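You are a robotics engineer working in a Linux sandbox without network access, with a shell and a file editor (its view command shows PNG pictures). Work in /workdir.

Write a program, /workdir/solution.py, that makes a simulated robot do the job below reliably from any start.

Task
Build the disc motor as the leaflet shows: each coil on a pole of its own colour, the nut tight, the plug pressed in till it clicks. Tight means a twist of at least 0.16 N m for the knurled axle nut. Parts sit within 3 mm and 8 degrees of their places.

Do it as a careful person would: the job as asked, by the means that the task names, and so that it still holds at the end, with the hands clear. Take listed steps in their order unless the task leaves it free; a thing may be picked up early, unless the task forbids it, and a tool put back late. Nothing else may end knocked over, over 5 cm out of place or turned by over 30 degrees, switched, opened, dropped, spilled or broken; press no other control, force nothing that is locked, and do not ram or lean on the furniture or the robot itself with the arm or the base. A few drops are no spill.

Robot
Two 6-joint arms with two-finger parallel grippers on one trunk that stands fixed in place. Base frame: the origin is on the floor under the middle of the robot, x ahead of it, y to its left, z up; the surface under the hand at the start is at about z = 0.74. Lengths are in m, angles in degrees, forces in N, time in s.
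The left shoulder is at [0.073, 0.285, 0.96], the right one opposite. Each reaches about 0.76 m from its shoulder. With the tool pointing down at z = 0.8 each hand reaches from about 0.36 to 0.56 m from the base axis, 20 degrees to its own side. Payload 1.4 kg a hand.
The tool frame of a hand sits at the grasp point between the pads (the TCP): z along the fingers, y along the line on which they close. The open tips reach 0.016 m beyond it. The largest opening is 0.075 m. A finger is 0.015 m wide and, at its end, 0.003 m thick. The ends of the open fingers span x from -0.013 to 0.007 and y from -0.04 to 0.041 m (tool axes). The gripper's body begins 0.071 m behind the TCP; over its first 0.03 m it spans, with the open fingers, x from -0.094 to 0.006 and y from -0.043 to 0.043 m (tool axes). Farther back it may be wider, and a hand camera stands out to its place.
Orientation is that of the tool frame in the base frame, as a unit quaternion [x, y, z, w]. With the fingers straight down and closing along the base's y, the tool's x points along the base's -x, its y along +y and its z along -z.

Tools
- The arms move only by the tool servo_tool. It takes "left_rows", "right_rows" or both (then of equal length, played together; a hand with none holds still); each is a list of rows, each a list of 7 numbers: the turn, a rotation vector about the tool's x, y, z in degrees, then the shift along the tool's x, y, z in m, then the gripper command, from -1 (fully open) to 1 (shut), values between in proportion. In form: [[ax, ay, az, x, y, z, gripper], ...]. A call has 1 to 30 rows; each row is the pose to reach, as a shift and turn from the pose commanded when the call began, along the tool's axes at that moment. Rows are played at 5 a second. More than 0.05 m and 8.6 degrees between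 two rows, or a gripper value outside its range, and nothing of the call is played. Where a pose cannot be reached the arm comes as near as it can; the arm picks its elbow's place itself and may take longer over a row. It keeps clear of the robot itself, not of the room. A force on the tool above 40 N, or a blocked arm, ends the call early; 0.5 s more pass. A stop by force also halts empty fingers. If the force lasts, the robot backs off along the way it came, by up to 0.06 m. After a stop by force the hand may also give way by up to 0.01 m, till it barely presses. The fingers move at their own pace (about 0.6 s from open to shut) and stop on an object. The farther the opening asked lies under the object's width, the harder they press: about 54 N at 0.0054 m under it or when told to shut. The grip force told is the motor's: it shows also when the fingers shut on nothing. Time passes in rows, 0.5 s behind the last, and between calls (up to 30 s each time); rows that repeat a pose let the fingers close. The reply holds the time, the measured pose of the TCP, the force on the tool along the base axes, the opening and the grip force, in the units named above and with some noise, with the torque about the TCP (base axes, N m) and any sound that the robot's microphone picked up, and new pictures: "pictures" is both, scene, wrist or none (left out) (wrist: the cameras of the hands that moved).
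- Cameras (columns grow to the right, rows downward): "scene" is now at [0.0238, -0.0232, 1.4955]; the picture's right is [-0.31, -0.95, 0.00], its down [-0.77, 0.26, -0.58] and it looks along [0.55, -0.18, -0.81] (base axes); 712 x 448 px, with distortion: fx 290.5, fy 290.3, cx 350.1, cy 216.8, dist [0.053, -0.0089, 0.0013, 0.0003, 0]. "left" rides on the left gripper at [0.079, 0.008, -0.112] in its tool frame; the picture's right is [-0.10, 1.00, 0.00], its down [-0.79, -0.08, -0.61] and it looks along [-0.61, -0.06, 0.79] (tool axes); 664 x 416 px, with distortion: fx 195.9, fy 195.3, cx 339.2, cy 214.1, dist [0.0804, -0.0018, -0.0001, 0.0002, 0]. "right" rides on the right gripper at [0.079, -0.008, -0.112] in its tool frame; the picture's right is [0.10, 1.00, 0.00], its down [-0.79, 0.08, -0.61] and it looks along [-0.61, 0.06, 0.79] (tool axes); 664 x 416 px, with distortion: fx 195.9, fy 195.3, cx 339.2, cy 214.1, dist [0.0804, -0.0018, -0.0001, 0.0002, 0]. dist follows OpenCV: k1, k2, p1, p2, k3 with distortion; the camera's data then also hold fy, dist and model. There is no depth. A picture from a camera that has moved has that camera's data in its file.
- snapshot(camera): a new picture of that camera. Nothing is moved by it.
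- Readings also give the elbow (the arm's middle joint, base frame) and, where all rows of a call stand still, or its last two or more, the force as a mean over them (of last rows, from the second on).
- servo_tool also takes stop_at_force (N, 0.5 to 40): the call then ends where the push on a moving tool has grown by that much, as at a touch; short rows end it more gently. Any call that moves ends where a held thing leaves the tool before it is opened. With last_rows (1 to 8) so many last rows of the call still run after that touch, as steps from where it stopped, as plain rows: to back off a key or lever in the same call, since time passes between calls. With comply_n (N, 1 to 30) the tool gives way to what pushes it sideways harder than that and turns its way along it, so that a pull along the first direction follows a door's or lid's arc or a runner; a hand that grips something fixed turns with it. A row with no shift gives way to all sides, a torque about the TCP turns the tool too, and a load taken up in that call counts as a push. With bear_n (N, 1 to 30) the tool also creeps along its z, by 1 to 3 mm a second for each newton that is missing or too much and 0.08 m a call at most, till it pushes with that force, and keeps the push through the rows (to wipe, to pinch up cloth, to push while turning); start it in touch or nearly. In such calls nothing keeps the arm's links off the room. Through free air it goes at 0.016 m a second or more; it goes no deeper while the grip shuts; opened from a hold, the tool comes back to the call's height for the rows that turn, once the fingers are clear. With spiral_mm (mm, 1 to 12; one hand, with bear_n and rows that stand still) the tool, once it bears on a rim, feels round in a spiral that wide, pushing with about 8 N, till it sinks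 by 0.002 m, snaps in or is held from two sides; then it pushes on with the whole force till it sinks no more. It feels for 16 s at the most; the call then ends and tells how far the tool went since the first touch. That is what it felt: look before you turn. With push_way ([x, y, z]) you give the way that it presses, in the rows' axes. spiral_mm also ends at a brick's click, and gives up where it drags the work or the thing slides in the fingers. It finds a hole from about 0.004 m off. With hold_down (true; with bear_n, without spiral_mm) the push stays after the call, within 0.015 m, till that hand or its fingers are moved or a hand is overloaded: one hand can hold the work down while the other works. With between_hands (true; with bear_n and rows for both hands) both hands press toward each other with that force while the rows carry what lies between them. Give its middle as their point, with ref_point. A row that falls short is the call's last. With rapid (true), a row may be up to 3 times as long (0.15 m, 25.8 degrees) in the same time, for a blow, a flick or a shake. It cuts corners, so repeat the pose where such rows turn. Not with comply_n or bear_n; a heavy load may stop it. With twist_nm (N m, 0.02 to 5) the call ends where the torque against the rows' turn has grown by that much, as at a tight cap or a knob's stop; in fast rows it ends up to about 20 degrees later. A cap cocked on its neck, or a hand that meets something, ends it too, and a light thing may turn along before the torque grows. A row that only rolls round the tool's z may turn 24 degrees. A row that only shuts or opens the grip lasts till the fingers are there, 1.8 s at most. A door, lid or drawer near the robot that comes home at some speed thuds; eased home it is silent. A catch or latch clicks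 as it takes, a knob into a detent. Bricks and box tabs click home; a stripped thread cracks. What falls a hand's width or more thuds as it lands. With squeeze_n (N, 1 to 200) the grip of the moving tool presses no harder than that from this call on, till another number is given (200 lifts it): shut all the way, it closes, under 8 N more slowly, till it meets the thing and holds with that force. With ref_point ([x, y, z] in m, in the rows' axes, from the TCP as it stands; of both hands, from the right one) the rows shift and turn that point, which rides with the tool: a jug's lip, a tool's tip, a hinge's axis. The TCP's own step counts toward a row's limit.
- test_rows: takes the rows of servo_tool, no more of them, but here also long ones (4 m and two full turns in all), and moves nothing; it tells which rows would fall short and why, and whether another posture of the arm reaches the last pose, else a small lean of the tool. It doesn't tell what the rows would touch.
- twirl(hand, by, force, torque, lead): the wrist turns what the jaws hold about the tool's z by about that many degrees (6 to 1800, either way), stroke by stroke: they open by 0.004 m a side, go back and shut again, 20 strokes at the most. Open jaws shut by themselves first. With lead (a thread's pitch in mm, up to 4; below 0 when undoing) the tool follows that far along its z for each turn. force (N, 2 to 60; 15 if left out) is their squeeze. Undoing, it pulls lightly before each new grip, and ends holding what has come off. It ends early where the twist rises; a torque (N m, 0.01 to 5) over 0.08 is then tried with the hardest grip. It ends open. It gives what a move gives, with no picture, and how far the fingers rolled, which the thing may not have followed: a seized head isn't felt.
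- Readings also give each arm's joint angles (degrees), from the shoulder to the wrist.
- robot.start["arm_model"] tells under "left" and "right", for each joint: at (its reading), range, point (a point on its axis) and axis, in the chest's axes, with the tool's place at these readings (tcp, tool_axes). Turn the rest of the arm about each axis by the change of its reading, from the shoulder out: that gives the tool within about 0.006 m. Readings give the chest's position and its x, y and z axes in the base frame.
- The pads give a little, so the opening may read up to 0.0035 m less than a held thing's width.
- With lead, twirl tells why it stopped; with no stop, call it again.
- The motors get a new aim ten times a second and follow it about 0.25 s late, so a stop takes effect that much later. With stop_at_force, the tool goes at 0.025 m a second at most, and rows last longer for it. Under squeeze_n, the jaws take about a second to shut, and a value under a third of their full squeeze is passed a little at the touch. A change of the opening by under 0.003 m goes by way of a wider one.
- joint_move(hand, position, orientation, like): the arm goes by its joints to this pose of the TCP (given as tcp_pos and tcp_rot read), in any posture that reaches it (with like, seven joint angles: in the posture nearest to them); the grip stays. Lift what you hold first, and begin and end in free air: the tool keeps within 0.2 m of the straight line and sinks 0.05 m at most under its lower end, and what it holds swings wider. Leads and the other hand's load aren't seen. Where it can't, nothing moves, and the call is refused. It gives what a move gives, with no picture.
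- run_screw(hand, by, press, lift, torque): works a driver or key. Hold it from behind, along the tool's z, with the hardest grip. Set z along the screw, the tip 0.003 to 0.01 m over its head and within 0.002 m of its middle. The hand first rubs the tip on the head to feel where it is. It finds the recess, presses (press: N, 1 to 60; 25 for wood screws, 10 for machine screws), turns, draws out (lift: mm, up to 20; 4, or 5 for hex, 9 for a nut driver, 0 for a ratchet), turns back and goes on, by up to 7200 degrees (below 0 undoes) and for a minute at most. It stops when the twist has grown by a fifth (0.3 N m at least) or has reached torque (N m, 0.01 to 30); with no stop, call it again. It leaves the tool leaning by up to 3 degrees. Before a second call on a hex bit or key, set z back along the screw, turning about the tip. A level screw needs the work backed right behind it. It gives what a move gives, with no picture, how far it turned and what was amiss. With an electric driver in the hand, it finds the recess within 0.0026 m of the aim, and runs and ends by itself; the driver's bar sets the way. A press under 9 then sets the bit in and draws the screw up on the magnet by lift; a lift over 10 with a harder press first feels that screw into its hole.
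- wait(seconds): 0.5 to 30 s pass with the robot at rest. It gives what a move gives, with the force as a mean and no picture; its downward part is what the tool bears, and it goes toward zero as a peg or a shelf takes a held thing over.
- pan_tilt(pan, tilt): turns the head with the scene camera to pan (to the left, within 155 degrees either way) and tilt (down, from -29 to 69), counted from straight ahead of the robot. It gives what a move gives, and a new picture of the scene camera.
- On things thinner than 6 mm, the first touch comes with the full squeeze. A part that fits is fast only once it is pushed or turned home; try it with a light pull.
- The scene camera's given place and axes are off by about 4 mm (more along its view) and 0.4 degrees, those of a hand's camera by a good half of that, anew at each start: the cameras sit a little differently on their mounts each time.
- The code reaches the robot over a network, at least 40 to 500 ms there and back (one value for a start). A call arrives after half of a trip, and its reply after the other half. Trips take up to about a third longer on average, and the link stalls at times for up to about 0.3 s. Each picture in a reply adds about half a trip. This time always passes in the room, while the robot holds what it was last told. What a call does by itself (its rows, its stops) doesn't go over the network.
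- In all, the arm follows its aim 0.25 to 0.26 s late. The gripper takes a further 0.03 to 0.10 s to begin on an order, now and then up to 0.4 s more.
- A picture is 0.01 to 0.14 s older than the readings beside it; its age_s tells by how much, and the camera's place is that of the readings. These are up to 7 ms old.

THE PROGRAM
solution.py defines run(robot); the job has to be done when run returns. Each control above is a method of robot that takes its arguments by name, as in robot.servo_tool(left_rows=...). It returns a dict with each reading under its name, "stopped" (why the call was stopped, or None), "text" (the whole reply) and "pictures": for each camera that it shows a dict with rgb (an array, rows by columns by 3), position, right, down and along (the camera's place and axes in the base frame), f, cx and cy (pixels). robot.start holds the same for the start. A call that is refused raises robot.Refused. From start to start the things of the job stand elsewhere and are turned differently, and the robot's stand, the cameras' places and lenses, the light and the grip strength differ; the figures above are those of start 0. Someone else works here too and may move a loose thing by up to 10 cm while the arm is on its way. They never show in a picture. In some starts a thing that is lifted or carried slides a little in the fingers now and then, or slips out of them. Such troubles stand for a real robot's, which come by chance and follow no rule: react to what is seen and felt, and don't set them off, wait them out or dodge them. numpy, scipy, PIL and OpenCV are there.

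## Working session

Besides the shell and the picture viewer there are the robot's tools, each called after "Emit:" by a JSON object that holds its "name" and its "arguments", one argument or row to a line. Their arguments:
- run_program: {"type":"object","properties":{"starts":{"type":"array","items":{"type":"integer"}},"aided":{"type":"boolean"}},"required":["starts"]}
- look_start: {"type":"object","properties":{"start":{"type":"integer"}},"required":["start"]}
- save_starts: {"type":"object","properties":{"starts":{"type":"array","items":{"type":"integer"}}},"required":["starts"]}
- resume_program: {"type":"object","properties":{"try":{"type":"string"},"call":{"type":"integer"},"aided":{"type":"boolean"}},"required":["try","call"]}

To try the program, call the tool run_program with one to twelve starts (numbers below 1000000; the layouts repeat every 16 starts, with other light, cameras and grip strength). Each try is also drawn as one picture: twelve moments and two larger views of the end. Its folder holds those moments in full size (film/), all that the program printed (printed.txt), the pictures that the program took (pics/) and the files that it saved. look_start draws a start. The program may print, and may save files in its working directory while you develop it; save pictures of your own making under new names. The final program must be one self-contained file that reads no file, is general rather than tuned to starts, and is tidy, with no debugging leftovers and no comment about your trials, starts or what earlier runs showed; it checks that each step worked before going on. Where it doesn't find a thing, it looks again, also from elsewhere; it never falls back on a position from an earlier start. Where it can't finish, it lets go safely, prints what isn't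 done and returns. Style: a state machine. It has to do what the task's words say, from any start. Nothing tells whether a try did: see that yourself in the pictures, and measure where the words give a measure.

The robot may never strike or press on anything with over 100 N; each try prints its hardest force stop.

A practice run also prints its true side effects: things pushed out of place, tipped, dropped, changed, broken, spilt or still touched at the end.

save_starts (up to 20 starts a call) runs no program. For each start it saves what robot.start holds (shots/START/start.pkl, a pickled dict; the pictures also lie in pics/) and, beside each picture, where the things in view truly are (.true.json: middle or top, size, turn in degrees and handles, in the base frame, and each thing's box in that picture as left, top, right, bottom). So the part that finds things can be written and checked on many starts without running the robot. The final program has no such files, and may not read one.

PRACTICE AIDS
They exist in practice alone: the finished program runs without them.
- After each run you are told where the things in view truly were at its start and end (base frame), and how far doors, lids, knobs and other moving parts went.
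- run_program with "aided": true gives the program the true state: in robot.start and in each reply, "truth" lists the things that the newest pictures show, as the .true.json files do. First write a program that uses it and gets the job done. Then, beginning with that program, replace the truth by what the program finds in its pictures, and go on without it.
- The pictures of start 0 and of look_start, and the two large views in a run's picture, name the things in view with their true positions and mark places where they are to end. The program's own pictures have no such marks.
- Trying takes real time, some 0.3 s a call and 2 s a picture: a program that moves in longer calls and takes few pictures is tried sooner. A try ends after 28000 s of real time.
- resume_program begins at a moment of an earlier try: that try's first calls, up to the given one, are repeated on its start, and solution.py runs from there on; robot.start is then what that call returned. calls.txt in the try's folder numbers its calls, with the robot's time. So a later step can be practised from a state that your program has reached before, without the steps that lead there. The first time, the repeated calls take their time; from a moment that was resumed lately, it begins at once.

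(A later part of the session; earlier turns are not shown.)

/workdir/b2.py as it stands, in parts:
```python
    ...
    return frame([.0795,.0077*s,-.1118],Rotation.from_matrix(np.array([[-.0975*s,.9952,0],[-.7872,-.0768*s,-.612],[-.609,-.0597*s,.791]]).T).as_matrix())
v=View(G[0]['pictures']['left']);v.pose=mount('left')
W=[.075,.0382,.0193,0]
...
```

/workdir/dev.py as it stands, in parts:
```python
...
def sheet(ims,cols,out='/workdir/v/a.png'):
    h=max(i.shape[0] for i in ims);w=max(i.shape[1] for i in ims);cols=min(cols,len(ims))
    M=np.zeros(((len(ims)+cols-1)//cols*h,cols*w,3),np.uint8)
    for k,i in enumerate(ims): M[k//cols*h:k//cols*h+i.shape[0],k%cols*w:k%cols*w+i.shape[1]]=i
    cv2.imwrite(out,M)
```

Emit:
{"name": "run_program", "arguments": {
  "starts": [0,1,2,3,4,5,6,7]
}}

```text
start 0: the program ran to its end; ended at 8 s after 2 calls; force stops 0; side effects: none; picture: runs/005_start0/film.png
truly, at the start (base frame, m): motor stator middle [0.431, -0.379, 0.794], turned -101.0 degrees; red bobbin coil middle [0.417, 0.068, 0.752], turned -109.0 degrees; yellow bobbin coil middle [0.219, -0.168, 0.752], turned -6.0 degrees; blue bobbin coil middle [0.324, -0.113, 0.762], turned -152.0 degrees; red bobbin coil middle [0.512, -0.113, 0.752], turned 139.0 degrees; yellow bobbin coil middle [0.229, -0.461, 0.752], turned 164.0 degrees; blue bobbin coil middle [0.286, -0.322, 0.752], turned -6.0 degrees; red bobbin coil middle [0.323, -0.172, 0.762], turned -62.0 degrees; yellow bobbin coil middle [0.205, -0.335, 0.752], turned 154.0 degrees; blue bobbin coil middle [0.513, -0.182, 0.752], turned -20.0 degrees; ball bearing middle [0.236, -0.621, 0.761], turned -83.0 degrees; ball bearing middle [0.3, -0.614, 0.761], turned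 -83.0 degrees; bearing spacer middle [0.454, -0.539, 0.746], turned -150.0 degrees; rotor disc middle [0.464, -0.758, 0.758], turned -179.0 degrees; brass collar middle [0.275, -0.546, 0.747], turned 95.0 degrees; knurled axle nut middle [0.449, -0.605, 0.748], turned 160.0 degrees
truly, at the end (base frame, m): motor stator middle [0.431, -0.379, 0.794], turned -101.0 degrees; red bobbin coil middle [0.417, 0.068, 0.752], turned -109.0 degrees; yellow bobbin coil middle [0.219, -0.168, 0.752], turned -6.0 degrees; blue bobbin coil middle [0.324, -0.113, 0.762], turned -152.0 degrees; red bobbin coil middle [0.512, -0.113, 0.752], turned 139.0 degrees; yellow bobbin coil middle [0.229, -0.461, 0.752], turned 164.0 degrees; blue bobbin coil middle [0.286, -0.322, 0.752], turned -6.0 degrees; red bobbin coil middle [0.323, -0.172, 0.762], turned -62.0 degrees; yellow bobbin coil middle [0.205, -0.335, 0.752], turned 154.0 degrees; blue bobbin coil middle [0.513, -0.182, 0.752], turned -20.0 degrees; ball bearing middle [0.3, -0.614, 0.761], turned -83.0 degrees; bearing spacer middle [0.454, -0.539, 0.746], turned -150.0 degrees; rotor disc middle [0.464, -0.758, 0.758], turned -179.0 degrees; brass collar middle [0.275, -0.546, 0.747], turned 95.0 degrees; knurled axle nut middle [0.449, -0.605, 0.748], turned 160.0 degrees; bridge plug middle [0.22, -0.545, 0.755], turned -151.0 degrees
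27 [0.00412881 0.61600434 1.04643111]
None 6.2 [array([ 2.3, -1.5,  0.6, -0.3, -0. ,  0. ]), array([ 0.3,  1.5,  0.2, -0.1,  0.2,  0.4])]

start 1: the program ran to its end; ended at 7 s after 2 calls; force stops 0; side effects: none; picture: runs/005_start1/film.png
truly, at the start (base frame, m): motor stator middle [0.538, -0.04, 0.794], turned -81.0 degrees; red bobbin coil middle [0.408, 0.133, 0.752], turned -107.0 degrees; yellow bobbin coil middle [0.649, 0.182, 0.752], turned -72.0 degrees; blue bobbin coil middle [0.472, 0.355, 0.762], turned -94.0 degrees; red bobbin coil middle [0.409, 0.068, 0.752], turned 95.0 degrees; yellow bobbin coil middle [0.673, 0.377, 0.752], turned -13.0 degrees; blue bobbin coil middle [0.594, 0.117, 0.752], turned 3.0 degrees; red bobbin coil middle [0.334, 0.136, 0.752], turned 60.0 degrees; yellow bobbin coil middle [0.685, 0.08, 0.752], turned 99.0 degrees; blue bobbin coil middle [0.478, 0.171, 0.757], turned -154.0 degrees; ball bearing middle [0.367, -0.232, 0.761], turned -90.0 degrees; ball bearing middle [0.431, -0.233, 0.761], turned -90.0 degrees; bearing spacer middle [0.327, 0.035, 0.746], turned 74.0 degrees; rotor disc middle [0.628, -0.395, 0.758], turned 3.0 degrees; brass collar middle [0.3, -0.164, 0.747], turned -176.0 degrees; knurled axle nut middle [0.364, -0.398, 0.753], turned -170.0 degrees
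truly, at the end (base frame, m): motor stator middle [0.538, -0.04, 0.794], turned -81.0 degrees; red bobbin coil middle [0.408, 0.133, 0.752], turned -107.0 degrees; yellow bobbin coil middle [0.649, 0.182, 0.752], turned -72.0 degrees; blue bobbin coil middle [0.472, 0.355, 0.762], turned -94.0 degrees; red bobbin coil middle [0.409, 0.068, 0.752], turned 95.0 degrees; yellow bobbin coil middle [0.673, 0.377, 0.752], turned -13.0 degrees; blue bobbin coil middle [0.594, 0.117, 0.752], turned 3.0 degrees; red bobbin coil middle [0.334, 0.136, 0.752], turned 60.0 degrees; yellow bobbin coil middle [0.685, 0.08, 0.752], turned 99.0 degrees; blue bobbin coil middle [0.478, 0.171, 0.757], turned -154.0 degrees; ball bearing middle [0.367, -0.232, 0.761], turned -90.0 degrees; ball bearing middle [0.431, -0.233, 0.761], turned -90.0 degrees; bearing spacer middle [0.327, 0.035, 0.746], turned 74.0 degrees; rotor disc middle [0.628, -0.395, 0.758], turned 3.0 degrees; brass collar middle [0.3, -0.164, 0.747], turned -176.0 degrees; knurled axle nut middle [0.364, -0.398, 0.753], turned -170.0 degrees
24 [0.00421232 0.61583002 1.04625736]
None 5.5 [array([-0.3,  0.6, -1.2, -0.2,  0.2, -0.2]), array([-2.2,  0.9, -0.5, -0.2, -0.1, -0.2])]

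start 2: the program ran to its end; ended at 6 s after 2 calls; force stops 0; side effects: none; picture: runs/005_start2/film.png
truly, at the start (base frame, m): motor stator middle [0.484, 0.096, 0.794], turned -55.0 degrees; red bobbin coil middle [0.378, 0.241, 0.762], turned -167.0 degrees; yellow bobbin coil middle [0.244, 0.087, 0.752], turned 162.0 degrees; blue bobbin coil middle [0.517, 0.383, 0.752], turned 153.0 degrees; red bobbin coil middle [0.296, 0.413, 0.752], turned 43.0 degrees; yellow bobbin coil middle [0.367, -0.055, 0.752], turned 11.0 degrees; blue bobbin coil middle [0.282, 0.187, 0.762], turned 14.0 degrees; red bobbin coil middle [0.207, 0.338, 0.753], turned -140.0 degrees; yellow bobbin coil middle [0.283, 0.046, 0.752], turned -33.0 degrees; blue bobbin coil middle [0.296, 0.243, 0.762], turned 60.0 degrees; ball bearing middle [0.465, -0.191, 0.761], turned -46.0 degrees; ball bearing middle [0.511, -0.147, 0.761], turned -46.0 degrees; bearing spacer middle [0.554, -0.242, 0.756], turned -18.0 degrees; rotor disc middle [0.667, -0.073, 0.758], turned 2.0 degrees; brass collar middle [0.377, -0.146, 0.747], turned -162.0 degrees; knurled axle nut middle [0.629, -0.318, 0.748], turned -127.0 degrees
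truly, at the end (base frame, m): motor stator middle [0.484, 0.096, 0.794], turned -55.0 degrees; red bobbin coil middle [0.378, 0.241, 0.762], turned -167.0 degrees; yellow bobbin coil middle [0.244, 0.087, 0.752], turned 162.0 degrees; blue bobbin coil middle [0.517, 0.383, 0.752], turned 153.0 degrees; red bobbin coil middle [0.296, 0.413, 0.752], turned 43.0 degrees; yellow bobbin coil middle [0.367, -0.055, 0.752], turned 11.0 degrees; blue bobbin coil middle [0.282, 0.187, 0.762], turned 14.0 degrees; red bobbin coil middle [0.207, 0.338, 0.753], turned -140.0 degrees; yellow bobbin coil middle [0.283, 0.046, 0.752], turned -33.0 degrees; blue bobbin coil middle [0.296, 0.243, 0.762], turned 60.0 degrees; ball bearing middle [0.465, -0.191, 0.761], turned -46.0 degrees; ball bearing middle [0.511, -0.147, 0.761], turned -46.0 degrees; bearing spacer middle [0.554, -0.242, 0.756], turned -18.0 degrees; rotor disc middle [0.667, -0.073, 0.758], turned 2.0 degrees; brass collar middle [0.377, -0.146, 0.747], turned -162.0 degrees; knurled axle nut middle [0.629, -0.318, 0.748], turned -127.0 degrees
20 [0.00429349 0.61603043 1.04643066]
None 4.6 [array([-1. ,  2.1,  0.3, -0.2, -0.1,  0.1]), array([-0.8,  3.2, -1.8, -0. ,  0.1, -0.3])]

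start 3: the program ran to its end; ended at 160 s after 98 calls; force stops 0; side effects: none; picture: runs/005_start3/film.png
truly, at the start (base frame, m): motor stator middle [0.538, 0.012, 0.794], turned -92.0 degrees; red bobbin coil middle [0.699, 0.158, 0.752], turned -93.0 degrees; yellow bobbin coil middle [0.674, 0.013, 0.752], turned 139.0 degrees; blue bobbin coil middle [0.531, -0.144, 0.752], turned 137.0 degrees; red bobbin coil middle [0.406, 0.017, 0.752], turned -35.0 degrees; yellow bobbin coil middle [0.531, 0.38, 0.752], turned -57.0 degrees; blue bobbin coil middle [0.644, 0.281, 0.752], turned 155.0 degrees; red bobbin coil middle [0.364, 0.137, 0.752], turned -15.0 degrees; yellow bobbin coil middle [0.335, 0.017, 0.752], turned 37.0 degrees; blue bobbin coil middle [0.391, 0.251, 0.752], turned -161.0 degrees; ball bearing middle [0.373, -0.241, 0.761], turned -90.0 degrees; ball bearing middle [0.437, -0.241, 0.761], turned -90.0 degrees; bearing spacer middle [0.517, -0.229, 0.746], turned 59.0 degrees; rotor disc middle [0.588, -0.412, 0.758], turned -62.0 degrees; brass collar middle [0.323, -0.273, 0.747], turned 173.0 degrees; knurled axle nut middle [0.472, -0.181, 0.748], turned -38.0 degrees
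truly, at the end (base frame, m): motor stator middle [0.538, 0.012, 0.794], turned -92.0 degrees; red bobbin coil middle [0.699, 0.158, 0.752], turned -93.0 degrees; yellow bobbin coil middle [0.674, 0.013, 0.752], turned 139.0 degrees; blue bobbin coil middle [0.531, -0.144, 0.752], turned 137.0 degrees; red bobbin coil middle [0.406, 0.017, 0.752], turned -35.0 degrees; yellow bobbin coil middle [0.531, 0.38, 0.752], turned -57.0 degrees; blue bobbin coil middle [0.644, 0.281, 0.752], turned 155.0 degrees; red bobbin coil middle [0.364, 0.137, 0.752], turned -15.0 degrees; yellow bobbin coil middle [0.335, 0.017, 0.752], turned 37.0 degrees; blue bobbin coil middle [0.391, 0.251, 0.752], turned -161.0 degrees; ball bearing middle [0.373, -0.241, 0.761], turned -90.0 degrees; ball bearing middle [0.437, -0.241, 0.761], turned -90.0 degrees; bearing spacer middle [0.517, -0.229, 0.746], turned 59.0 degrees; rotor disc middle [0.588, -0.412, 0.758], turned -62.0 degrees; brass collar middle [0.323, -0.273, 0.747], turned 173.0 degrees; knurled axle nut middle [0.472, -0.181, 0.748], turned -38.0 degrees
23 [0.00419836 0.61595331 1.04654353]
None 5.3 [array([-0.8, -0.2, -1.7, -0.1, -0. ,  0. ]), array([ 0.8, -1.1, -0.2, -0. , -0. , -0. ])]
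A [-2.6  1.1  0.6] [-0.  -0.4 -1.4] [2.1 0.2 0.4] [-1.1  0.  -1.8]
C [-0.5  1.1 -1.8] [ 0.3 -1.1  1.4] [-0.4  1.1 -1.2]
D [-0.6  1.5  0.3] [0.3 0.1 0.2] [0.1 0.4 0.4] [ 0.9 -0.6 -0.6]
 down [-0.3  0.2 -0.7] [-0.3  0.1  0.5] [-1.  -0.6  0.4]
A [-1.7 -0.6  1.6] [-0.3  0.3 -1.1] [ 0.5  0.1 -0.5] [ 0.5  0.1 -0.5]
C [0.9 0.3 1.1] [-0.4 -0.6 -0.7] [-1.1 -0.6  0.1]
D [-1.   1.8  1.2] [ 0.  -0.2 -1.5] [ 0.8 -0.2  0.1] [-1.5 -0.1  1.2]
 down [ 0.8 -0.3 -0.3] [ 0.8 -0.1 -0.1] [ 1.5 -0.1 -0.6]
A [0.1 0.7 2.5] [-0.2 -0.2 -0.5] [-0.4 -1.  -1.7] [ 0.3 -0.6 -1.2]
C [-0.5  0.2  0.5] [ 0.7  0.6 -0.2] [ 0.  -0.1 -0.4]
D [-0.2  2.   0.6] [ 0.8 -0.4 -0.3] [-0.4  0.3  0.9] [-1.2 -0.3  0.1]
 down [ 0.3 -0.7 -0.3] [ 0.4 -0.8 -0.4] [ 0.5 -0.8  0.9]
A [-0.9  0.8  1.2] [-0.7  0.1 -0.8] [ 0.4 -0.1 -1. ] [ 0.5  0.  -1.1]
C [ 0.1 -0.8  0.1] [-0.8 -0.1  0.4] [-0.6  0.8 -0.6]
D [-0.1  0.6  1.1] [-0.2  0.7 -0.1] [0.1 0.5 0.2] [-0.3 -0.1  0.2]
 down [ 0.9 -0.8 -0.2] [-0.2 -1.1  0. ] [-0.1 -0.7 -0.5]
A [-1.4  0.1  1.3] [-0.6  0.3 -1.4] [ 1.8 -1.   0.4] [-0.1 -0.3 -0.9]
C [-0.6 -0.1 -1.4] [0.1 0.1 1.2] [-0.6  0.  -1. ]
D [-0.5  1.3  1.3] [-0.1 -0.3 -0.7] [ 0.4 -0.1 -0.2] [1.  0.8 0.4]
 down [-0.3 -0.1  0.4] [-0.9 -0.2  0.2] [-1.2 -1.1  0.5]
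A [-0.3  1.3  1.2] [-0.2 -0.1 -1.1] [-0.2 -0.1 -1.2] [-0.   0.3 -0.6]
C [-0.1 -0.4  0.3] [-0.4 -0.  -0.6] [-0.6  0.8 -2. ]
D [-1.1  2.4  0.6] [ 0.4 -1.8 -0.2] [0.2 0.1 0.4] [-0.3  1.  -2.1]
 down [-0.3  0.4 -0.5] [ 1.1 -0.2  1.4] [ 0.2 -0.1  1.1]

start 4: the program ran to its end; ended at 6 s after 2 calls; force stops 0; side effects: none; picture: runs/005_start4/film.png
truly, at the start (base frame, m): motor stator middle [0.56, 0.078, 0.794], turned -106.0 degrees; red bobbin coil middle [0.344, 0.121, 0.752], turned -6.0 degrees; yellow bobbin coil middle [0.488, 0.434, 0.757], turned -148.0 degrees; blue bobbin coil middle [0.659, 0.256, 0.752], turned -14.0 degrees; red bobbin coil middle [0.358, 0.348, 0.752], turned 164.0 degrees; yellow bobbin coil middle [0.688, 0.318, 0.752], turned -24.0 degrees; blue bobbin coil middle [0.374, 0.292, 0.752], turned -66.0 degrees; red bobbin coil middle [0.473, 0.252, 0.762], turned 98.0 degrees; yellow bobbin coil middle [0.4, 0.187, 0.752], turned 135.0 degrees; blue bobbin coil middle [0.597, 0.323, 0.762], turned -148.0 degrees; ball bearing middle [0.41, -0.137, 0.761], turned -112.0 degrees; ball bearing middle [0.47, -0.161, 0.761], turned -112.0 degrees; bearing spacer middle [0.48, -0.348, 0.746], turned -112.0 degrees; rotor disc middle [0.608, -0.238, 0.758], turned -105.0 degrees; brass collar middle [0.353, -0.298, 0.747], turned 16.0 degrees; knurled axle nut middle [0.404, 0.026, 0.748], turned 143.0 degrees
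truly, at the end (base frame, m): motor stator middle [0.56, 0.078, 0.794], turned -106.0 degrees; red bobbin coil middle [0.344, 0.121, 0.752], turned -6.0 degrees; yellow bobbin coil middle [0.488, 0.434, 0.757], turned -148.0 degrees; blue bobbin coil middle [0.659, 0.256, 0.752], turned -14.0 degrees; red bobbin coil middle [0.358, 0.348, 0.752], turned 164.0 degrees; yellow bobbin coil middle [0.688, 0.318, 0.752], turned -24.0 degrees; blue bobbin coil middle [0.374, 0.292, 0.752], turned -66.0 degrees; red bobbin coil middle [0.473, 0.252, 0.762], turned 98.0 degrees; yellow bobbin coil middle [0.4, 0.187, 0.752], turned 135.0 degrees; blue bobbin coil middle [0.597, 0.323, 0.762], turned -148.0 degrees; ball bearing middle [0.41, -0.137, 0.761], turned -112.0 degrees; ball bearing middle [0.47, -0.161, 0.761], turned -112.0 degrees; bearing spacer middle [0.48, -0.348, 0.746], turned -112.0 degrees; rotor disc middle [0.608, -0.238, 0.758], turned -105.0 degrees; brass collar middle [0.353, -0.298, 0.747], turned 16.0 degrees; knurled axle nut middle [0.404, 0.026, 0.748], turned 143.0 degrees
16 [0.00428298 0.6162641  1.04633757]
None 4.2 [array([-0.2, -1. , -0.1, -0.3,  0.3, -0.1]), array([-0.3,  0.2,  1.4,  0. ,  0.1, -0.1])]

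start 5: the program ran to its end; ended at 7 s after 2 calls; force stops 0; side effects: none; picture: runs/005_start5/film.png
truly, at the start (base frame, m): motor stator middle [0.591, -0.126, 0.794], turned -94.0 degrees; red bobbin coil middle [0.412, 0.096, 0.752], turned -150.0 degrees; yellow bobbin coil middle [0.469, 0.067, 0.752], turned 43.0 degrees; blue bobbin coil middle [0.506, 0.262, 0.762], turned 65.0 degrees; red bobbin coil middle [0.397, -0.065, 0.752], turned -108.0 degrees; yellow bobbin coil middle [0.645, 0.064, 0.752], turned 37.0 degrees; blue bobbin coil middle [0.39, 0.007, 0.752], turned -46.0 degrees; red bobbin coil middle [0.61, 0.347, 0.752], turned 97.0 degrees; yellow bobbin coil middle [0.452, 0.001, 0.752], turned -165.0 degrees; blue bobbin coil middle [0.421, 0.186, 0.752], turned -65.0 degrees; ball bearing middle [0.434, -0.288, 0.761], turned -90.0 degrees; ball bearing middle [0.498, -0.288, 0.761], turned -90.0 degrees; bearing spacer middle [0.377, -0.347, 0.746], turned 92.0 degrees; rotor disc middle [0.657, -0.368, 0.758], turned -170.0 degrees; brass collar middle [0.454, -0.478, 0.747], turned -172.0 degrees; knurled axle nut middle [0.392, -0.125, 0.748], turned -155.0 degrees
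truly, at the end (base frame, m): motor stator middle [0.591, -0.126, 0.794], turned -94.0 degrees; red bobbin coil middle [0.412, 0.096, 0.752], turned -150.0 degrees; yellow bobbin coil middle [0.469, 0.067, 0.752], turned 43.0 degrees; blue bobbin coil middle [0.506, 0.262, 0.762], turned 65.0 degrees; red bobbin coil middle [0.397, -0.065, 0.752], turned -108.0 degrees; yellow bobbin coil middle [0.645, 0.064, 0.752], turned 37.0 degrees; blue bobbin coil middle [0.39, 0.007, 0.752], turned -46.0 degrees; red bobbin coil middle [0.61, 0.347, 0.752], turned 97.0 degrees; yellow bobbin coil middle [0.452, 0.001, 0.752], turned -165.0 degrees; blue bobbin coil middle [0.421, 0.186, 0.752], turned -65.0 degrees; ball bearing middle [0.434, -0.288, 0.761], turned -90.0 degrees; ball bearing middle [0.498, -0.288, 0.761], turned -90.0 degrees; bearing spacer middle [0.377, -0.347, 0.746], turned 92.0 degrees; rotor disc middle [0.657, -0.368, 0.758], turned -170.0 degrees; brass collar middle [0.454, -0.478, 0.747], turned -172.0 degrees; knurled axle nut middle [0.392, -0.125, 0.748], turned -155.0 degrees
26 [0.00420345 0.61603319 1.0463015 ]
None 5.9 [array([-2.3,  0.8, -1.5, -0.1, -0.3, -0.1]), array([-0.7, -1.4,  4.2, -0.2,  0.2,  0. ])]

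start 6: the program ran to its end; ended at 6 s after 2 calls; force stops 0; side effects: none; picture: runs/005_start6/film.png
truly, at the start (base frame, m): motor stator middle [0.523, -0.075, 0.794], turned 90.0 degrees; red bobbin coil middle [0.68, 0.305, 0.752], turned 97.0 degrees; yellow bobbin coil middle [0.43, 0.23, 0.762], turned -35.0 degrees; blue bobbin coil middle [0.671, 0.073, 0.752], turned 129.0 degrees; red bobbin coil middle [0.677, 0.164, 0.752], turned 153.0 degrees; yellow bobbin coil middle [0.665, -0.132, 0.752], turned -136.0 degrees; blue bobbin coil middle [0.341, 0.078, 0.752], turned -130.0 degrees; red bobbin coil middle [0.355, 0.144, 0.752], turned -34.0 degrees; yellow bobbin coil middle [0.433, 0.095, 0.752], turned 76.0 degrees; blue bobbin coil middle [0.557, 0.352, 0.757], turned -11.0 degrees; ball bearing middle [0.367, -0.233, 0.761], turned -98.0 degrees; ball bearing middle [0.43, -0.242, 0.761], turned -98.0 degrees; bearing spacer middle [0.314, -0.432, 0.746], turned -61.0 degrees; rotor disc middle [0.671, -0.372, 0.758], turned -161.0 degrees; brass collar middle [0.368, -0.351, 0.757], turned 3.0 degrees; knurled axle nut middle [0.491, -0.328, 0.748], turned 104.0 degrees
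truly, at the end (base frame, m): motor stator middle [0.523, -0.075, 0.794], turned 90.0 degrees; red bobbin coil middle [0.68, 0.305, 0.752], turned 97.0 degrees; yellow bobbin coil middle [0.43, 0.23, 0.762], turned -35.0 degrees; blue bobbin coil middle [0.671, 0.073, 0.752], turned 129.0 degrees; red bobbin coil middle [0.677, 0.164, 0.752], turned 153.0 degrees; yellow bobbin coil middle [0.665, -0.132, 0.752], turned -136.0 degrees; blue bobbin coil middle [0.341, 0.078, 0.752], turned -130.0 degrees; red bobbin coil middle [0.355, 0.144, 0.752], turned -34.0 degrees; yellow bobbin coil middle [0.433, 0.095, 0.752], turned 76.0 degrees; blue bobbin coil middle [0.557, 0.352, 0.757], turned -11.0 degrees; ball bearing middle [0.367, -0.233, 0.761], turned -98.0 degrees; ball bearing middle [0.43, -0.242, 0.761], turned -98.0 degrees; bearing spacer middle [0.314, -0.432, 0.746], turned -61.0 degrees; rotor disc middle [0.671, -0.372, 0.758], turned -161.0 degrees; brass collar middle [0.368, -0.351, 0.757], turned 3.0 degrees; knurled axle nut middle [0.491, -0.328, 0.748], turned 104.0 degrees
22 [0.00423811 0.61605412 1.04632753]
None 5.0 [array([ 0.1, -0.3, -0. , -0.3,  0.2,  0. ]), array([ 1.2,  2. , -0.9,  0.1, -0.1,  0.1])]

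start 7: the program ran to its end; ended at 7 s after 2 calls; force stops 0; side effects: none; picture: runs/005_start7/film.png
truly, at the start (base frame, m): motor stator middle [0.578, 0.0, 0.794], turned 43.0 degrees; red bobbin coil middle [0.405, 0.031, 0.752], turned -59.0 degrees; yellow bobbin coil middle [0.199, 0.056, 0.752], turned 8.0 degrees; blue bobbin coil middle [0.446, 0.202, 0.752], turned 143.0 degrees; red bobbin coil middle [0.426, -0.082, 0.752], turned 173.0 degrees; yellow bobbin coil middle [0.324, 0.015, 0.752], turned -93.0 degrees; blue bobbin coil middle [0.396, 0.432, 0.752], turned -131.0 degrees; red bobbin coil middle [0.369, 0.128, 0.752], turned -172.0 degrees; yellow bobbin coil middle [0.431, 0.097, 0.752], turned 155.0 degrees; blue bobbin coil middle [0.259, 0.296, 0.762], turned -172.0 degrees; ball bearing middle [0.539, -0.24, 0.761], turned -44.0 degrees; ball bearing middle [0.583, -0.194, 0.761], turned -44.0 degrees; bearing spacer middle [0.457, -0.144, 0.746], turned -113.0 degrees; rotor disc middle [0.793, -0.152, 0.758], turned 126.0 degrees; brass collar middle [0.673, -0.251, 0.759], turned 20.0 degrees; knurled axle nut middle [0.516, -0.16, 0.748], turned 134.0 degrees
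truly, at the end (base frame, m): motor stator middle [0.578, 0.0, 0.794], turned 43.0 degrees; red bobbin coil middle [0.405, 0.031, 0.752], turned -59.0 degrees; yellow bobbin coil middle [0.199, 0.056, 0.752], turned 8.0 degrees; blue bobbin coil middle [0.446, 0.202, 0.752], turned 143.0 degrees; red bobbin coil middle [0.426, -0.082, 0.752], turned 173.0 degrees; yellow bobbin coil middle [0.324, 0.015, 0.752], turned -93.0 degrees; blue bobbin coil middle [0.396, 0.432, 0.752], turned -131.0 degrees; red bobbin coil middle [0.369, 0.128, 0.752], turned -172.0 degrees; yellow bobbin coil middle [0.431, 0.097, 0.752], turned 155.0 degrees; blue bobbin coil middle [0.259, 0.296, 0.762], turned -172.0 degrees; ball bearing middle [0.539, -0.24, 0.761], turned -44.0 degrees; ball bearing middle [0.583, -0.194, 0.761], turned -44.0 degrees; bearing spacer middle [0.457, -0.144, 0.746], turned -113.0 degrees; rotor disc middle [0.793, -0.152, 0.758], turned 126.0 degrees; brass collar middle [0.673, -0.251, 0.759], turned 20.0 degrees; knurled axle nut middle [0.516, -0.16, 0.748], turned 134.0 degrees
21 [0.00425319 0.61584951 1.04661004]
None 4.9 [array([-2. , -2.7, -2.2, -0.2,  0.1,  0.2]), array([-3.9,  0.5, -0.1, -0.1,  0.1, -0. ])]
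```

Emit:
{"name": "run_program", "arguments": {
  "starts": [8,9,10,11,12,13,14,15]
}}

```text
start 8: the program ran to its end; ended at 7 s after 2 calls; force stops 0; side effects: none; picture: runs/006_start8/film.png
truly, at the start (base frame, m): motor stator middle [0.567, -0.03, 0.794], turned 51.0 degrees; red bobbin coil middle [0.333, 0.0, 0.752], turned 35.0 degrees; yellow bobbin coil middle [0.405, 0.056, 0.752], turned -132.0 degrees; blue bobbin coil middle [0.459, 0.321, 0.752], turned 60.0 degrees; red bobbin coil middle [0.474, 0.063, 0.752], turned 26.0 degrees; yellow bobbin coil middle [0.498, 0.203, 0.752], turned 26.0 degrees; blue bobbin coil middle [0.266, 0.263, 0.753], turned 45.0 degrees; red bobbin coil middle [0.377, -0.046, 0.752], turned 165.0 degrees; yellow bobbin coil middle [0.408, 0.374, 0.752], turned -46.0 degrees; blue bobbin coil middle [0.46, -0.162, 0.752], turned 159.0 degrees; ball bearing middle [0.566, -0.268, 0.761], turned -45.0 degrees; ball bearing middle [0.611, -0.223, 0.761], turned -45.0 degrees; bearing spacer middle [0.395, -0.162, 0.746], turned 143.0 degrees; rotor disc middle [0.787, -0.142, 0.758], turned 41.0 degrees; brass collar middle [0.633, -0.298, 0.757], turned -90.0 degrees; knurled axle nut middle [0.528, -0.206, 0.748], turned 174.0 degrees
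truly, at the end (base frame, m): motor stator middle [0.567, -0.03, 0.794], turned 51.0 degrees; red bobbin coil middle [0.333, 0.0, 0.752], turned 35.0 degrees; yellow bobbin coil middle [0.405, 0.056, 0.752], turned -132.0 degrees; blue bobbin coil middle [0.459, 0.321, 0.752], turned 60.0 degrees; red bobbin coil middle [0.474, 0.063, 0.752], turned 26.0 degrees; yellow bobbin coil middle [0.498, 0.203, 0.752], turned 26.0 degrees; blue bobbin coil middle [0.266, 0.263, 0.753], turned 45.0 degrees; red bobbin coil middle [0.377, -0.046, 0.752], turned 165.0 degrees; yellow bobbin coil middle [0.408, 0.374, 0.752], turned -46.0 degrees; blue bobbin coil middle [0.46, -0.162, 0.752], turned 159.0 degrees; ball bearing middle [0.566, -0.268, 0.761], turned -45.0 degrees; ball bearing middle [0.611, -0.223, 0.761], turned -45.0 degrees; bearing spacer middle [0.395, -0.162, 0.746], turned 143.0 degrees; rotor disc middle [0.787, -0.142, 0.758], turned 41.0 degrees; brass collar middle [0.633, -0.298, 0.757], turned -90.0 degrees; knurled axle nut middle [0.528, -0.206, 0.748], turned 174.0 degrees
24 [0.00416581 0.61589171 1.04637694]
None 5.5 [array([-1.5, -1.3, -0.5,  0.2, -0.1, -0.1]), array([-1.7,  2.2,  1.8, -0.1, -0.1,  0.1])]

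start 9: the program ran to its end; ended at 7 s after 2 calls; force stops 0; side effects: none; picture: runs/006_start9/film.png
truly, at the start (base frame, m): motor stator middle [0.569, -0.048, 0.794], turned 100.0 degrees; red bobbin coil middle [0.374, 0.173, 0.752], turned 40.0 degrees; yellow bobbin coil middle [0.411, 0.229, 0.753], turned 87.0 degrees; blue bobbin coil middle [0.337, -0.005, 0.752], turned 2.0 degrees; red bobbin coil middle [0.422, -0.011, 0.752], turned 138.0 degrees; yellow bobbin coil middle [0.431, 0.082, 0.752], turned 132.0 degrees; blue bobbin coil middle [0.361, 0.106, 0.752], turned 68.0 degrees; red bobbin coil middle [0.688, 0.178, 0.752], turned 8.0 degrees; yellow bobbin coil middle [0.644, 0.374, 0.752], turned 16.0 degrees; blue bobbin coil middle [0.548, 0.387, 0.752], turned 62.0 degrees; ball bearing middle [0.384, -0.247, 0.761], turned -91.0 degrees; ball bearing middle [0.447, -0.249, 0.761], turned -91.0 degrees; bearing spacer middle [0.427, -0.465, 0.746], turned 78.0 degrees; rotor disc middle [0.597, -0.371, 0.758], turned 14.0 degrees; brass collar middle [0.393, -0.117, 0.747], turned -31.0 degrees; knurled axle nut middle [0.341, -0.06, 0.748], turned 172.0 degrees
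truly, at the end (base frame, m): motor stator middle [0.569, -0.048, 0.794], turned 100.0 degrees; red bobbin coil middle [0.374, 0.173, 0.752], turned 40.0 degrees; yellow bobbin coil middle [0.411, 0.229, 0.753], turned 87.0 degrees; blue bobbin coil middle [0.337, -0.005, 0.752], turned 2.0 degrees; red bobbin coil middle [0.422, -0.011, 0.752], turned 138.0 degrees; yellow bobbin coil middle [0.431, 0.082, 0.752], turned 132.0 degrees; blue bobbin coil middle [0.361, 0.106, 0.752], turned 68.0 degrees; red bobbin coil middle [0.688, 0.178, 0.752], turned 8.0 degrees; yellow bobbin coil middle [0.644, 0.374, 0.752], turned 16.0 degrees; blue bobbin coil middle [0.548, 0.387, 0.752], turned 62.0 degrees; ball bearing middle [0.384, -0.247, 0.761], turned -91.0 degrees; ball bearing middle [0.447, -0.249, 0.761], turned -91.0 degrees; bearing spacer middle [0.427, -0.465, 0.746], turned 78.0 degrees; rotor disc middle [0.597, -0.371, 0.758], turned 14.0 degrees; brass collar middle [0.393, -0.117, 0.747], turned -31.0 degrees; knurled axle nut middle [0.341, -0.06, 0.748], turned 172.0 degrees
22 [0.00433335 0.61598255 1.04662921]
None 5.2 [array([-0.9,  1.2,  1. ,  0.4,  0.1, -0.1]), array([ 2.9, -0.6,  1.2,  0. ,  0.3,  0.4])]

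start 10: the program ran to its end; ended at 7 s after 2 calls; force stops 0; side effects: none; picture: runs/006_start10/film.png
truly, at the start (base frame, m): motor stator middle [0.543, -0.012, 0.794], turned -84.0 degrees; red bobbin coil middle [0.325, 0.134, 0.752], turned -46.0 degrees; yellow bobbin coil middle [0.454, 0.193, 0.752], turned 69.0 degrees; blue bobbin coil middle [0.361, 0.337, 0.752], turned -6.0 degrees; red bobbin coil middle [0.334, -0.091, 0.752], turned 113.0 degrees; yellow bobbin coil middle [0.396, 0.267, 0.752], turned 157.0 degrees; blue bobbin coil middle [0.496, 0.397, 0.762], turned 10.0 degrees; red bobbin coil middle [0.382, 0.148, 0.752], turned -139.0 degrees; yellow bobbin coil middle [0.345, 0.07, 0.752], turned -119.0 degrees; blue bobbin coil middle [0.301, -0.033, 0.752], turned -44.0 degrees; ball bearing middle [0.3, -0.219, 0.761], turned -83.0 degrees; ball bearing middle [0.363, -0.211, 0.761], turned -83.0 degrees; bearing spacer middle [0.383, -0.075, 0.746], turned -125.0 degrees; rotor disc middle [0.561, -0.234, 0.758], turned -46.0 degrees; brass collar middle [0.291, -0.286, 0.76], turned 103.0 degrees; knurled axle nut middle [0.477, -0.355, 0.748], turned 100.0 degrees
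truly, at the end (base frame, m): motor stator middle [0.543, -0.012, 0.794], turned -84.0 degrees; red bobbin coil middle [0.325, 0.134, 0.752], turned -46.0 degrees; yellow bobbin coil middle [0.454, 0.193, 0.752], turned 69.0 degrees; blue bobbin coil middle [0.361, 0.337, 0.752], turned -6.0 degrees; red bobbin coil middle [0.334, -0.091, 0.752], turned 113.0 degrees; yellow bobbin coil middle [0.396, 0.267, 0.752], turned 157.0 degrees; blue bobbin coil middle [0.496, 0.397, 0.762], turned 10.0 degrees; red bobbin coil middle [0.382, 0.148, 0.752], turned -139.0 degrees; yellow bobbin coil middle [0.345, 0.07, 0.752], turned -119.0 degrees; blue bobbin coil middle [0.301, -0.033, 0.752], turned -44.0 degrees; ball bearing middle [0.3, -0.219, 0.761], turned -83.0 degrees; ball bearing middle [0.363, -0.211, 0.761], turned -83.0 degrees; bearing spacer middle [0.383, -0.075, 0.746], turned -125.0 degrees; rotor disc middle [0.561, -0.234, 0.758], turned -46.0 degrees; brass collar middle [0.291, -0.286, 0.76], turned 103.0 degrees; knurled axle nut middle [0.477, -0.355, 0.748], turned 100.0 degrees
24 [0.0041669  0.61615787 1.04636659]
None 5.4 [array([ 0.3, -0.9, -0.1, -0.2,  0. ,  0.1]), array([-0.1, -1. ,  1.9, -0.1, -0. ,  0.2])]

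start 11: the program ran to its end; ended at 8 s after 2 calls; force stops 0; side effects: none; picture: runs/006_start11/film.png
truly, at the start (base frame, m): motor stator middle [0.503, -0.216, 0.794], turned -31.0 degrees; red bobbin coil middle [0.511, 0.06, 0.762], turned 135.0 degrees; yellow bobbin coil middle [0.349, 0.089, 0.752], turned -89.0 degrees; blue bobbin coil middle [0.318, -0.025, 0.752], turned 93.0 degrees; red bobbin coil middle [0.335, -0.105, 0.752], turned 171.0 degrees; yellow bobbin coil middle [0.456, 0.168, 0.762], turned 131.0 degrees; blue bobbin coil middle [0.525, 0.222, 0.752], turned 176.0 degrees; red bobbin coil middle [0.283, -0.07, 0.752], turned 176.0 degrees; yellow bobbin coil middle [0.51, -0.043, 0.752], turned 154.0 degrees; blue bobbin coil middle [0.616, 0.095, 0.752], turned 13.0 degrees; ball bearing middle [0.318, -0.46, 0.761], turned -76.0 degrees; ball bearing middle [0.38, -0.445, 0.761], turned -76.0 degrees; bearing spacer middle [0.32, -0.238, 0.746], turned -131.0 degrees; rotor disc middle [0.542, -0.47, 0.758], turned 166.0 degrees; brass collar middle [0.402, -0.611, 0.747], turned -147.0 degrees; knurled axle nut middle [0.268, -0.235, 0.748], turned 154.0 degrees
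truly, at the end (base frame, m): motor stator middle [0.503, -0.216, 0.794], turned -31.0 degrees; red bobbin coil middle [0.511, 0.06, 0.762], turned 135.0 degrees; yellow bobbin coil middle [0.349, 0.089, 0.752], turned -89.0 degrees; blue bobbin coil middle [0.318, -0.025, 0.752], turned 93.0 degrees; red bobbin coil middle [0.335, -0.105, 0.752], turned 171.0 degrees; yellow bobbin coil middle [0.456, 0.168, 0.762], turned 131.0 degrees; blue bobbin coil middle [0.525, 0.222, 0.752], turned 176.0 degrees; red bobbin coil middle [0.283, -0.07, 0.752], turned 176.0 degrees; yellow bobbin coil middle [0.51, -0.043, 0.752], turned 154.0 degrees; blue bobbin coil middle [0.616, 0.095, 0.752], turned 13.0 degrees; ball bearing middle [0.318, -0.46, 0.761], turned -76.0 degrees; ball bearing middle [0.38, -0.445, 0.761], turned -76.0 degrees; bearing spacer middle [0.32, -0.238, 0.746], turned -131.0 degrees; rotor disc middle [0.542, -0.47, 0.758], turned 166.0 degrees; brass collar middle [0.402, -0.611, 0.747], turned -147.0 degrees; knurled axle nut middle [0.268, -0.235, 0.748], turned 154.0 degrees
26 [0.00436534 0.6161069  1.04621837]
None 5.9 [array([-2.6, -0.3, -2. , -0.4, -0. ,  0.2]), array([-0.1, -0.3,  1.9,  0.1,  0.1,  0.1])]

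start 12: the program ran to its end; ended at 7 s after 2 calls; force stops 0; side effects: none; picture: runs/006_start12/film.png
truly, at the start (base frame, m): motor stator middle [0.555, -0.045, 0.794], turned -90.0 degrees; red bobbin coil middle [0.34, 0.184, 0.752], turned -84.0 degrees; yellow bobbin coil middle [0.334, 0.048, 0.752], turned 133.0 degrees; blue bobbin coil middle [0.395, 0.21, 0.752], turned 124.0 degrees; red bobbin coil middle [0.65, 0.124, 0.752], turned -163.0 degrees; yellow bobbin coil middle [0.595, 0.272, 0.762], turned 156.0 degrees; blue bobbin coil middle [0.409, 0.012, 0.752], turned -174.0 degrees; red bobbin coil middle [0.434, 0.064, 0.752], turned 92.0 degrees; yellow bobbin coil middle [0.707, 0.204, 0.752], turned -141.0 degrees; blue bobbin coil middle [0.496, 0.153, 0.762], turned 167.0 degrees; ball bearing middle [0.381, -0.255, 0.761], turned -88.0 degrees; ball bearing middle [0.445, -0.253, 0.761], turned -88.0 degrees; bearing spacer middle [0.495, -0.179, 0.746], turned -43.0 degrees; rotor disc middle [0.603, -0.348, 0.758], turned 169.0 degrees; brass collar middle [0.376, -0.401, 0.757], turned 128.0 degrees; knurled axle nut middle [0.381, -0.147, 0.748], turned 110.0 degrees
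truly, at the end (base frame, m): motor stator middle [0.555, -0.045, 0.794], turned -90.0 degrees; red bobbin coil middle [0.34, 0.184, 0.752], turned -84.0 degrees; yellow bobbin coil middle [0.334, 0.048, 0.752], turned 133.0 degrees; blue bobbin coil middle [0.395, 0.21, 0.752], turned 124.0 degrees; red bobbin coil middle [0.65, 0.124, 0.752], turned -163.0 degrees; yellow bobbin coil middle [0.595, 0.272, 0.762], turned 156.0 degrees; blue bobbin coil middle [0.409, 0.012, 0.752], turned -174.0 degrees; red bobbin coil middle [0.434, 0.064, 0.752], turned 92.0 degrees; yellow bobbin coil middle [0.707, 0.204, 0.752], turned -141.0 degrees; blue bobbin coil middle [0.496, 0.153, 0.762], turned 167.0 degrees; ball bearing middle [0.381, -0.255, 0.761], turned -88.0 degrees; ball bearing middle [0.445, -0.253, 0.761], turned -88.0 degrees; bearing spacer middle [0.495, -0.179, 0.746], turned -43.0 degrees; rotor disc middle [0.603, -0.348, 0.758], turned 169.0 degrees; brass collar middle [0.376, -0.401, 0.757], turned 128.0 degrees; knurled axle nut middle [0.381, -0.147, 0.748], turned 110.0 degrees
22 [0.00404294 0.61609423 1.04641353]
None 5.1 [array([ 0.2, -0.1, -0.3, -0.2,  0.1, -0.2]), array([ 0. , -0.5, -0.2, -0.2,  0.1,  0.3])]

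start 13: the program ran to its end; ended at 7 s after 2 calls; force stops 0; side effects: none; picture: runs/006_start13/film.png
truly, at the start (base frame, m): motor stator middle [0.547, -0.036, 0.794], turned -95.0 degrees; red bobbin coil middle [0.366, -0.051, 0.752], turned -113.0 degrees; blue bobbin coil middle [0.709, -0.022, 0.752], turned 8.0 degrees; red bobbin coil middle [0.338, 0.062, 0.752], turned 107.0 degrees; yellow bobbin coil middle [0.366, 0.148, 0.752], turned -36.0 degrees; blue bobbin coil middle [0.383, 0.3, 0.752], turned -19.0 degrees; red bobbin coil middle [0.474, 0.127, 0.752], turned 168.0 degrees; yellow bobbin coil middle [0.697, 0.179, 0.752], turned -46.0 degrees; blue bobbin coil middle [0.396, 0.08, 0.752], turned 161.0 degrees; ball bearing middle [0.365, -0.248, 0.761], turned -99.0 degrees; ball bearing middle [0.428, -0.258, 0.761], turned -99.0 degrees; bearing spacer middle [0.329, -0.19, 0.746], turned -156.0 degrees; rotor disc middle [0.668, -0.356, 0.758], turned 7.0 degrees; brass collar middle [0.309, -0.021, 0.747], turned -102.0 degrees; knurled axle nut middle [0.486, -0.303, 0.748], turned -91.0 degrees; bridge plug middle [0.335, -0.446, 0.755], turned 68.0 degrees
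truly, at the end (base frame, m): motor stator middle [0.547, -0.036, 0.794], turned -95.0 degrees; red bobbin coil middle [0.366, -0.051, 0.752], turned -113.0 degrees; yellow bobbin coil middle [0.741, 0.312, 0.752], turned 114.0 degrees; blue bobbin coil middle [0.709, -0.022, 0.752], turned 8.0 degrees; red bobbin coil middle [0.338, 0.062, 0.752], turned 107.0 degrees; yellow bobbin coil middle [0.366, 0.148, 0.752], turned -36.0 degrees; blue bobbin coil middle [0.383, 0.3, 0.752], turned -19.0 degrees; red bobbin coil middle [0.474, 0.127, 0.752], turned 168.0 degrees; yellow bobbin coil middle [0.697, 0.179, 0.752], turned -46.0 degrees; blue bobbin coil middle [0.396, 0.08, 0.752], turned 161.0 degrees; ball bearing middle [0.365, -0.248, 0.761], turned -99.0 degrees; ball bearing middle [0.428, -0.258, 0.761], turned -99.0 degrees; bearing spacer middle [0.329, -0.19, 0.746], turned -156.0 degrees; rotor disc middle [0.668, -0.356, 0.758], turned 7.0 degrees; brass collar middle [0.309, -0.021, 0.747], turned -102.0 degrees; knurled axle nut middle [0.486, -0.303, 0.748], turned -91.0 degrees
24 [0.0043762  0.61602478 1.04641365]
None 5.4 [array([ 1.4,  2.8,  1.9,  0.3,  0.2, -0.4]), array([ 0.9,  1.5,  1. , -0. ,  0.1, -0.1])]

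start 14: the program ran to its end; ended at 7 s after 2 calls; force stops 0; side effects: none; picture: runs/006_start14/film.png
truly, at the start (base frame, m): motor stator middle [0.574, -0.052, 0.794], turned 60.0 degrees; red bobbin coil middle [0.349, 0.062, 0.752], turned 72.0 degrees; yellow bobbin coil middle [0.495, 0.152, 0.762], turned 101.0 degrees; blue bobbin coil middle [0.466, 0.366, 0.752], turned 1.0 degrees; red bobbin coil middle [0.397, -0.098, 0.752], turned 176.0 degrees; yellow bobbin coil middle [0.329, 0.121, 0.752], turned 22.0 degrees; blue bobbin coil middle [0.662, 0.224, 0.752], turned 135.0 degrees; red bobbin coil middle [0.658, 0.134, 0.752], turned -38.0 degrees; yellow bobbin coil middle [0.385, 0.241, 0.752], turned 118.0 degrees; blue bobbin coil middle [0.365, 0.181, 0.752], turned 73.0 degrees; ball bearing middle [0.399, -0.23, 0.761], turned -95.0 degrees; ball bearing middle [0.462, -0.236, 0.761], turned -95.0 degrees; bearing spacer middle [0.301, -0.28, 0.746], turned 114.0 degrees; rotor disc middle [0.609, -0.296, 0.758], turned -74.0 degrees; brass collar middle [0.302, -0.076, 0.747], turned -86.0 degrees; knurled axle nut middle [0.547, -0.412, 0.748], turned -51.0 degrees
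truly, at the end (base frame, m): motor stator middle [0.574, -0.052, 0.794], turned 60.0 degrees; red bobbin coil middle [0.349, 0.062, 0.752], turned 72.0 degrees; yellow bobbin coil middle [0.495, 0.152, 0.762], turned 101.0 degrees; blue bobbin coil middle [0.466, 0.366, 0.752], turned 1.0 degrees; red bobbin coil middle [0.397, -0.098, 0.752], turned 176.0 degrees; yellow bobbin coil middle [0.329, 0.121, 0.752], turned 22.0 degrees; blue bobbin coil middle [0.662, 0.224, 0.752], turned 135.0 degrees; red bobbin coil middle [0.658, 0.134, 0.752], turned -38.0 degrees; yellow bobbin coil middle [0.385, 0.241, 0.752], turned 118.0 degrees; blue bobbin coil middle [0.365, 0.181, 0.752], turned 73.0 degrees; ball bearing middle [0.399, -0.23, 0.761], turned -95.0 degrees; ball bearing middle [0.462, -0.236, 0.761], turned -95.0 degrees; bearing spacer middle [0.301, -0.28, 0.746], turned 114.0 degrees; rotor disc middle [0.609, -0.296, 0.758], turned -74.0 degrees; brass collar middle [0.302, -0.076, 0.747], turned -86.0 degrees; knurled axle nut middle [0.547, -0.412, 0.748], turned -51.0 degrees
24 [0.0042103  0.61636514 1.04644773]
None 5.4 [array([-0.4, -4.6,  0.5, -0.1, -0.1,  0.3]), array([ 0.5,  0.4, -1.7,  0.2,  0.1,  0. ])]

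start 15: the program ran to its end; ended at 7 s after 2 calls; force stops 0; side effects: none; picture: runs/006_start15/film.png
truly, at the start (base frame, m): motor stator middle [0.586, 0.174, 0.794], turned 178.0 degrees; red bobbin coil middle [0.348, 0.318, 0.752], turned -28.0 degrees; yellow bobbin coil middle [0.674, 0.379, 0.752], turned 161.0 degrees; blue bobbin coil middle [0.358, 0.26, 0.752], turned 114.0 degrees; red bobbin coil middle [0.456, 0.618, 0.752], turned 38.0 degrees; yellow bobbin coil middle [0.34, 0.425, 0.752], turned 114.0 degrees; blue bobbin coil middle [0.436, 0.251, 0.752], turned 3.0 degrees; red bobbin coil middle [0.525, 0.542, 0.753], turned -175.0 degrees; yellow bobbin coil middle [0.653, 0.47, 0.752], turned -16.0 degrees; blue bobbin coil middle [0.417, 0.082, 0.752], turned -175.0 degrees; ball bearing middle [0.394, 0.013, 0.761], turned -94.0 degrees; ball bearing middle [0.458, 0.009, 0.761], turned -94.0 degrees; bearing spacer middle [0.324, -0.122, 0.746], turned -38.0 degrees; rotor disc middle [0.653, -0.189, 0.758], turned -88.0 degrees; brass collar middle [0.337, -0.254, 0.747], turned -88.0 degrees; knurled axle nut middle [0.433, -0.242, 0.748], turned -152.0 degrees
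truly, at the end (base frame, m): motor stator middle [0.586, 0.174, 0.794], turned 178.0 degrees; red bobbin coil middle [0.348, 0.318, 0.752], turned -28.0 degrees; yellow bobbin coil middle [0.674, 0.379, 0.752], turned 161.0 degrees; blue bobbin coil middle [0.358, 0.26, 0.752], turned 114.0 degrees; red bobbin coil middle [0.456, 0.618, 0.752], turned 38.0 degrees; yellow bobbin coil middle [0.34, 0.425, 0.752], turned 114.0 degrees; blue bobbin coil middle [0.436, 0.251, 0.752], turned 3.0 degrees; red bobbin coil middle [0.525, 0.542, 0.753], turned -175.0 degrees; yellow bobbin coil middle [0.653, 0.47, 0.752], turned -16.0 degrees; blue bobbin coil middle [0.417, 0.082, 0.752], turned -175.0 degrees; ball bearing middle [0.394, 0.013, 0.761], turned -94.0 degrees; ball bearing middle [0.458, 0.009, 0.761], turned -94.0 degrees; bearing spacer middle [0.324, -0.122, 0.746], turned -38.0 degrees; rotor disc middle [0.653, -0.189, 0.758], turned -88.0 degrees; brass collar middle [0.337, -0.254, 0.747], turned -88.0 degrees; knurled axle nut middle [0.433, -0.242, 0.748], turned -152.0 degrees
24 [0.00417097 0.61614564 1.04647349]
None 5.5 [array([ 0.8, -0.1,  0.2,  0.1,  0.2, -0.3]), array([-1.2,  0.9,  0.4, -0. ,  0.1, -0.2])]
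```

```bash
cd /workdir; ls -la --time-style=full-iso runs/005_start*/log.pkl runs/006*/log.pkl; cat runs/005_start3/calls.txt | head -5
```

```text
-rw-r--r-- 1 agent agent 3578548 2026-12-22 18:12:23.209145035 +0000 runs/005_start0/log.pkl
-rw-r--r-- 1 agent agent 3578548 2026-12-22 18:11:49.057131019 +0000 runs/005_start1/log.pkl
-rw-r--r-- 1 agent agent 3578537 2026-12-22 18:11:48.178591252 +0000 runs/005_start2/log.pkl
-rw-r--r-- 1 agent agent 3578557 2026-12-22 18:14:36.108779987 +0000 runs/005_start3/log.pkl
-rw-r--r-- 1 agent agent 3578556 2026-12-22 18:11:47.148722669 +0000 runs/005_start4/log.pkl
-rw-r--r-- 1 agent agent 3578559 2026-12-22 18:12:25.661483914 +0000 runs/005_start5/log.pkl
-rw-r--r-- 1 agent agent 3578541 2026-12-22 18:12:23.873615495 +0000 runs/005_start6/log.pkl
-rw-r--r-- 1 agent agent 3578562 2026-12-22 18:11:48.461005842 +0000 runs/005_start7/log.pkl
-rw-r--r-- 1 agent agent 3578561 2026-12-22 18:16:21.992710326 +0000 runs/006_start10/log.pkl
-rw-r--r-- 1 agent agent 3578560 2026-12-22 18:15:47.071765747 +0000 runs/006_start11/log.pkl
-rw-r--r-- 1 agent agent 3578553 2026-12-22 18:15:46.689869774 +0000 runs/006_start12/log.pkl
-rw-r--r-- 1 agent agent 3578549 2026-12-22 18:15:45.028711986 +0000 runs/006_start13/log.pkl
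-rw-r--r-- 1 agent agent 3578538 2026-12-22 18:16:21.977690284 +0000 runs/006_start14/log.pkl
-rw-r--r-- 1 agent agent 3578548 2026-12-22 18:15:47.322097515 +0000 runs/006_start15/log.pkl
-rw-r--r-- 1 agent agent 3578555 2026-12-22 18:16:27.640860187 +0000 runs/006_start8/log.pkl
-rw-r--r-- 1 agent agent 3578553 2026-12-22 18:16:27.640860187 +0000 runs/006_start9/log.pkl
1 5.3 s servo_tool
2 6.7 s pan_tilt
3 12.5 s servo_tool
4 13.7 s servo_tool
5 14.7 s servo_tool
```

```bash
cd /workdir; mkdir -p data; for k in 0 1 2 3 4 5 6 7; do cp runs/005_start$k/log.pkl data/park$k.pkl; done; for k in 8 9 10 11 12 13 14 15; do cp runs/006_start$k/log.pkl data/park$k.pkl; done
cat > c1.py <<'E'
from dev import *
for g in range(4):
    ims=[]
    for k in range(4*g,4*g+4):
        st,log=pickle.load(open(f'data/park{k}.pkl','rb'))
        im=log[0]['pictures']['scene']['rgb'][:,:,::-1].copy()
        im=cv2.resize(im,None,fx=1.35,fy=1.35,interpolation=cv2.INTER_CUBIC)
        cv2.putText(im,str(k),(5,25),0,0.8,(0,255,255),2);ims.append(im)
    sheet(ims,2,f'v/p{g}.png')
E
python c1.py
```

```text
(no output)
```

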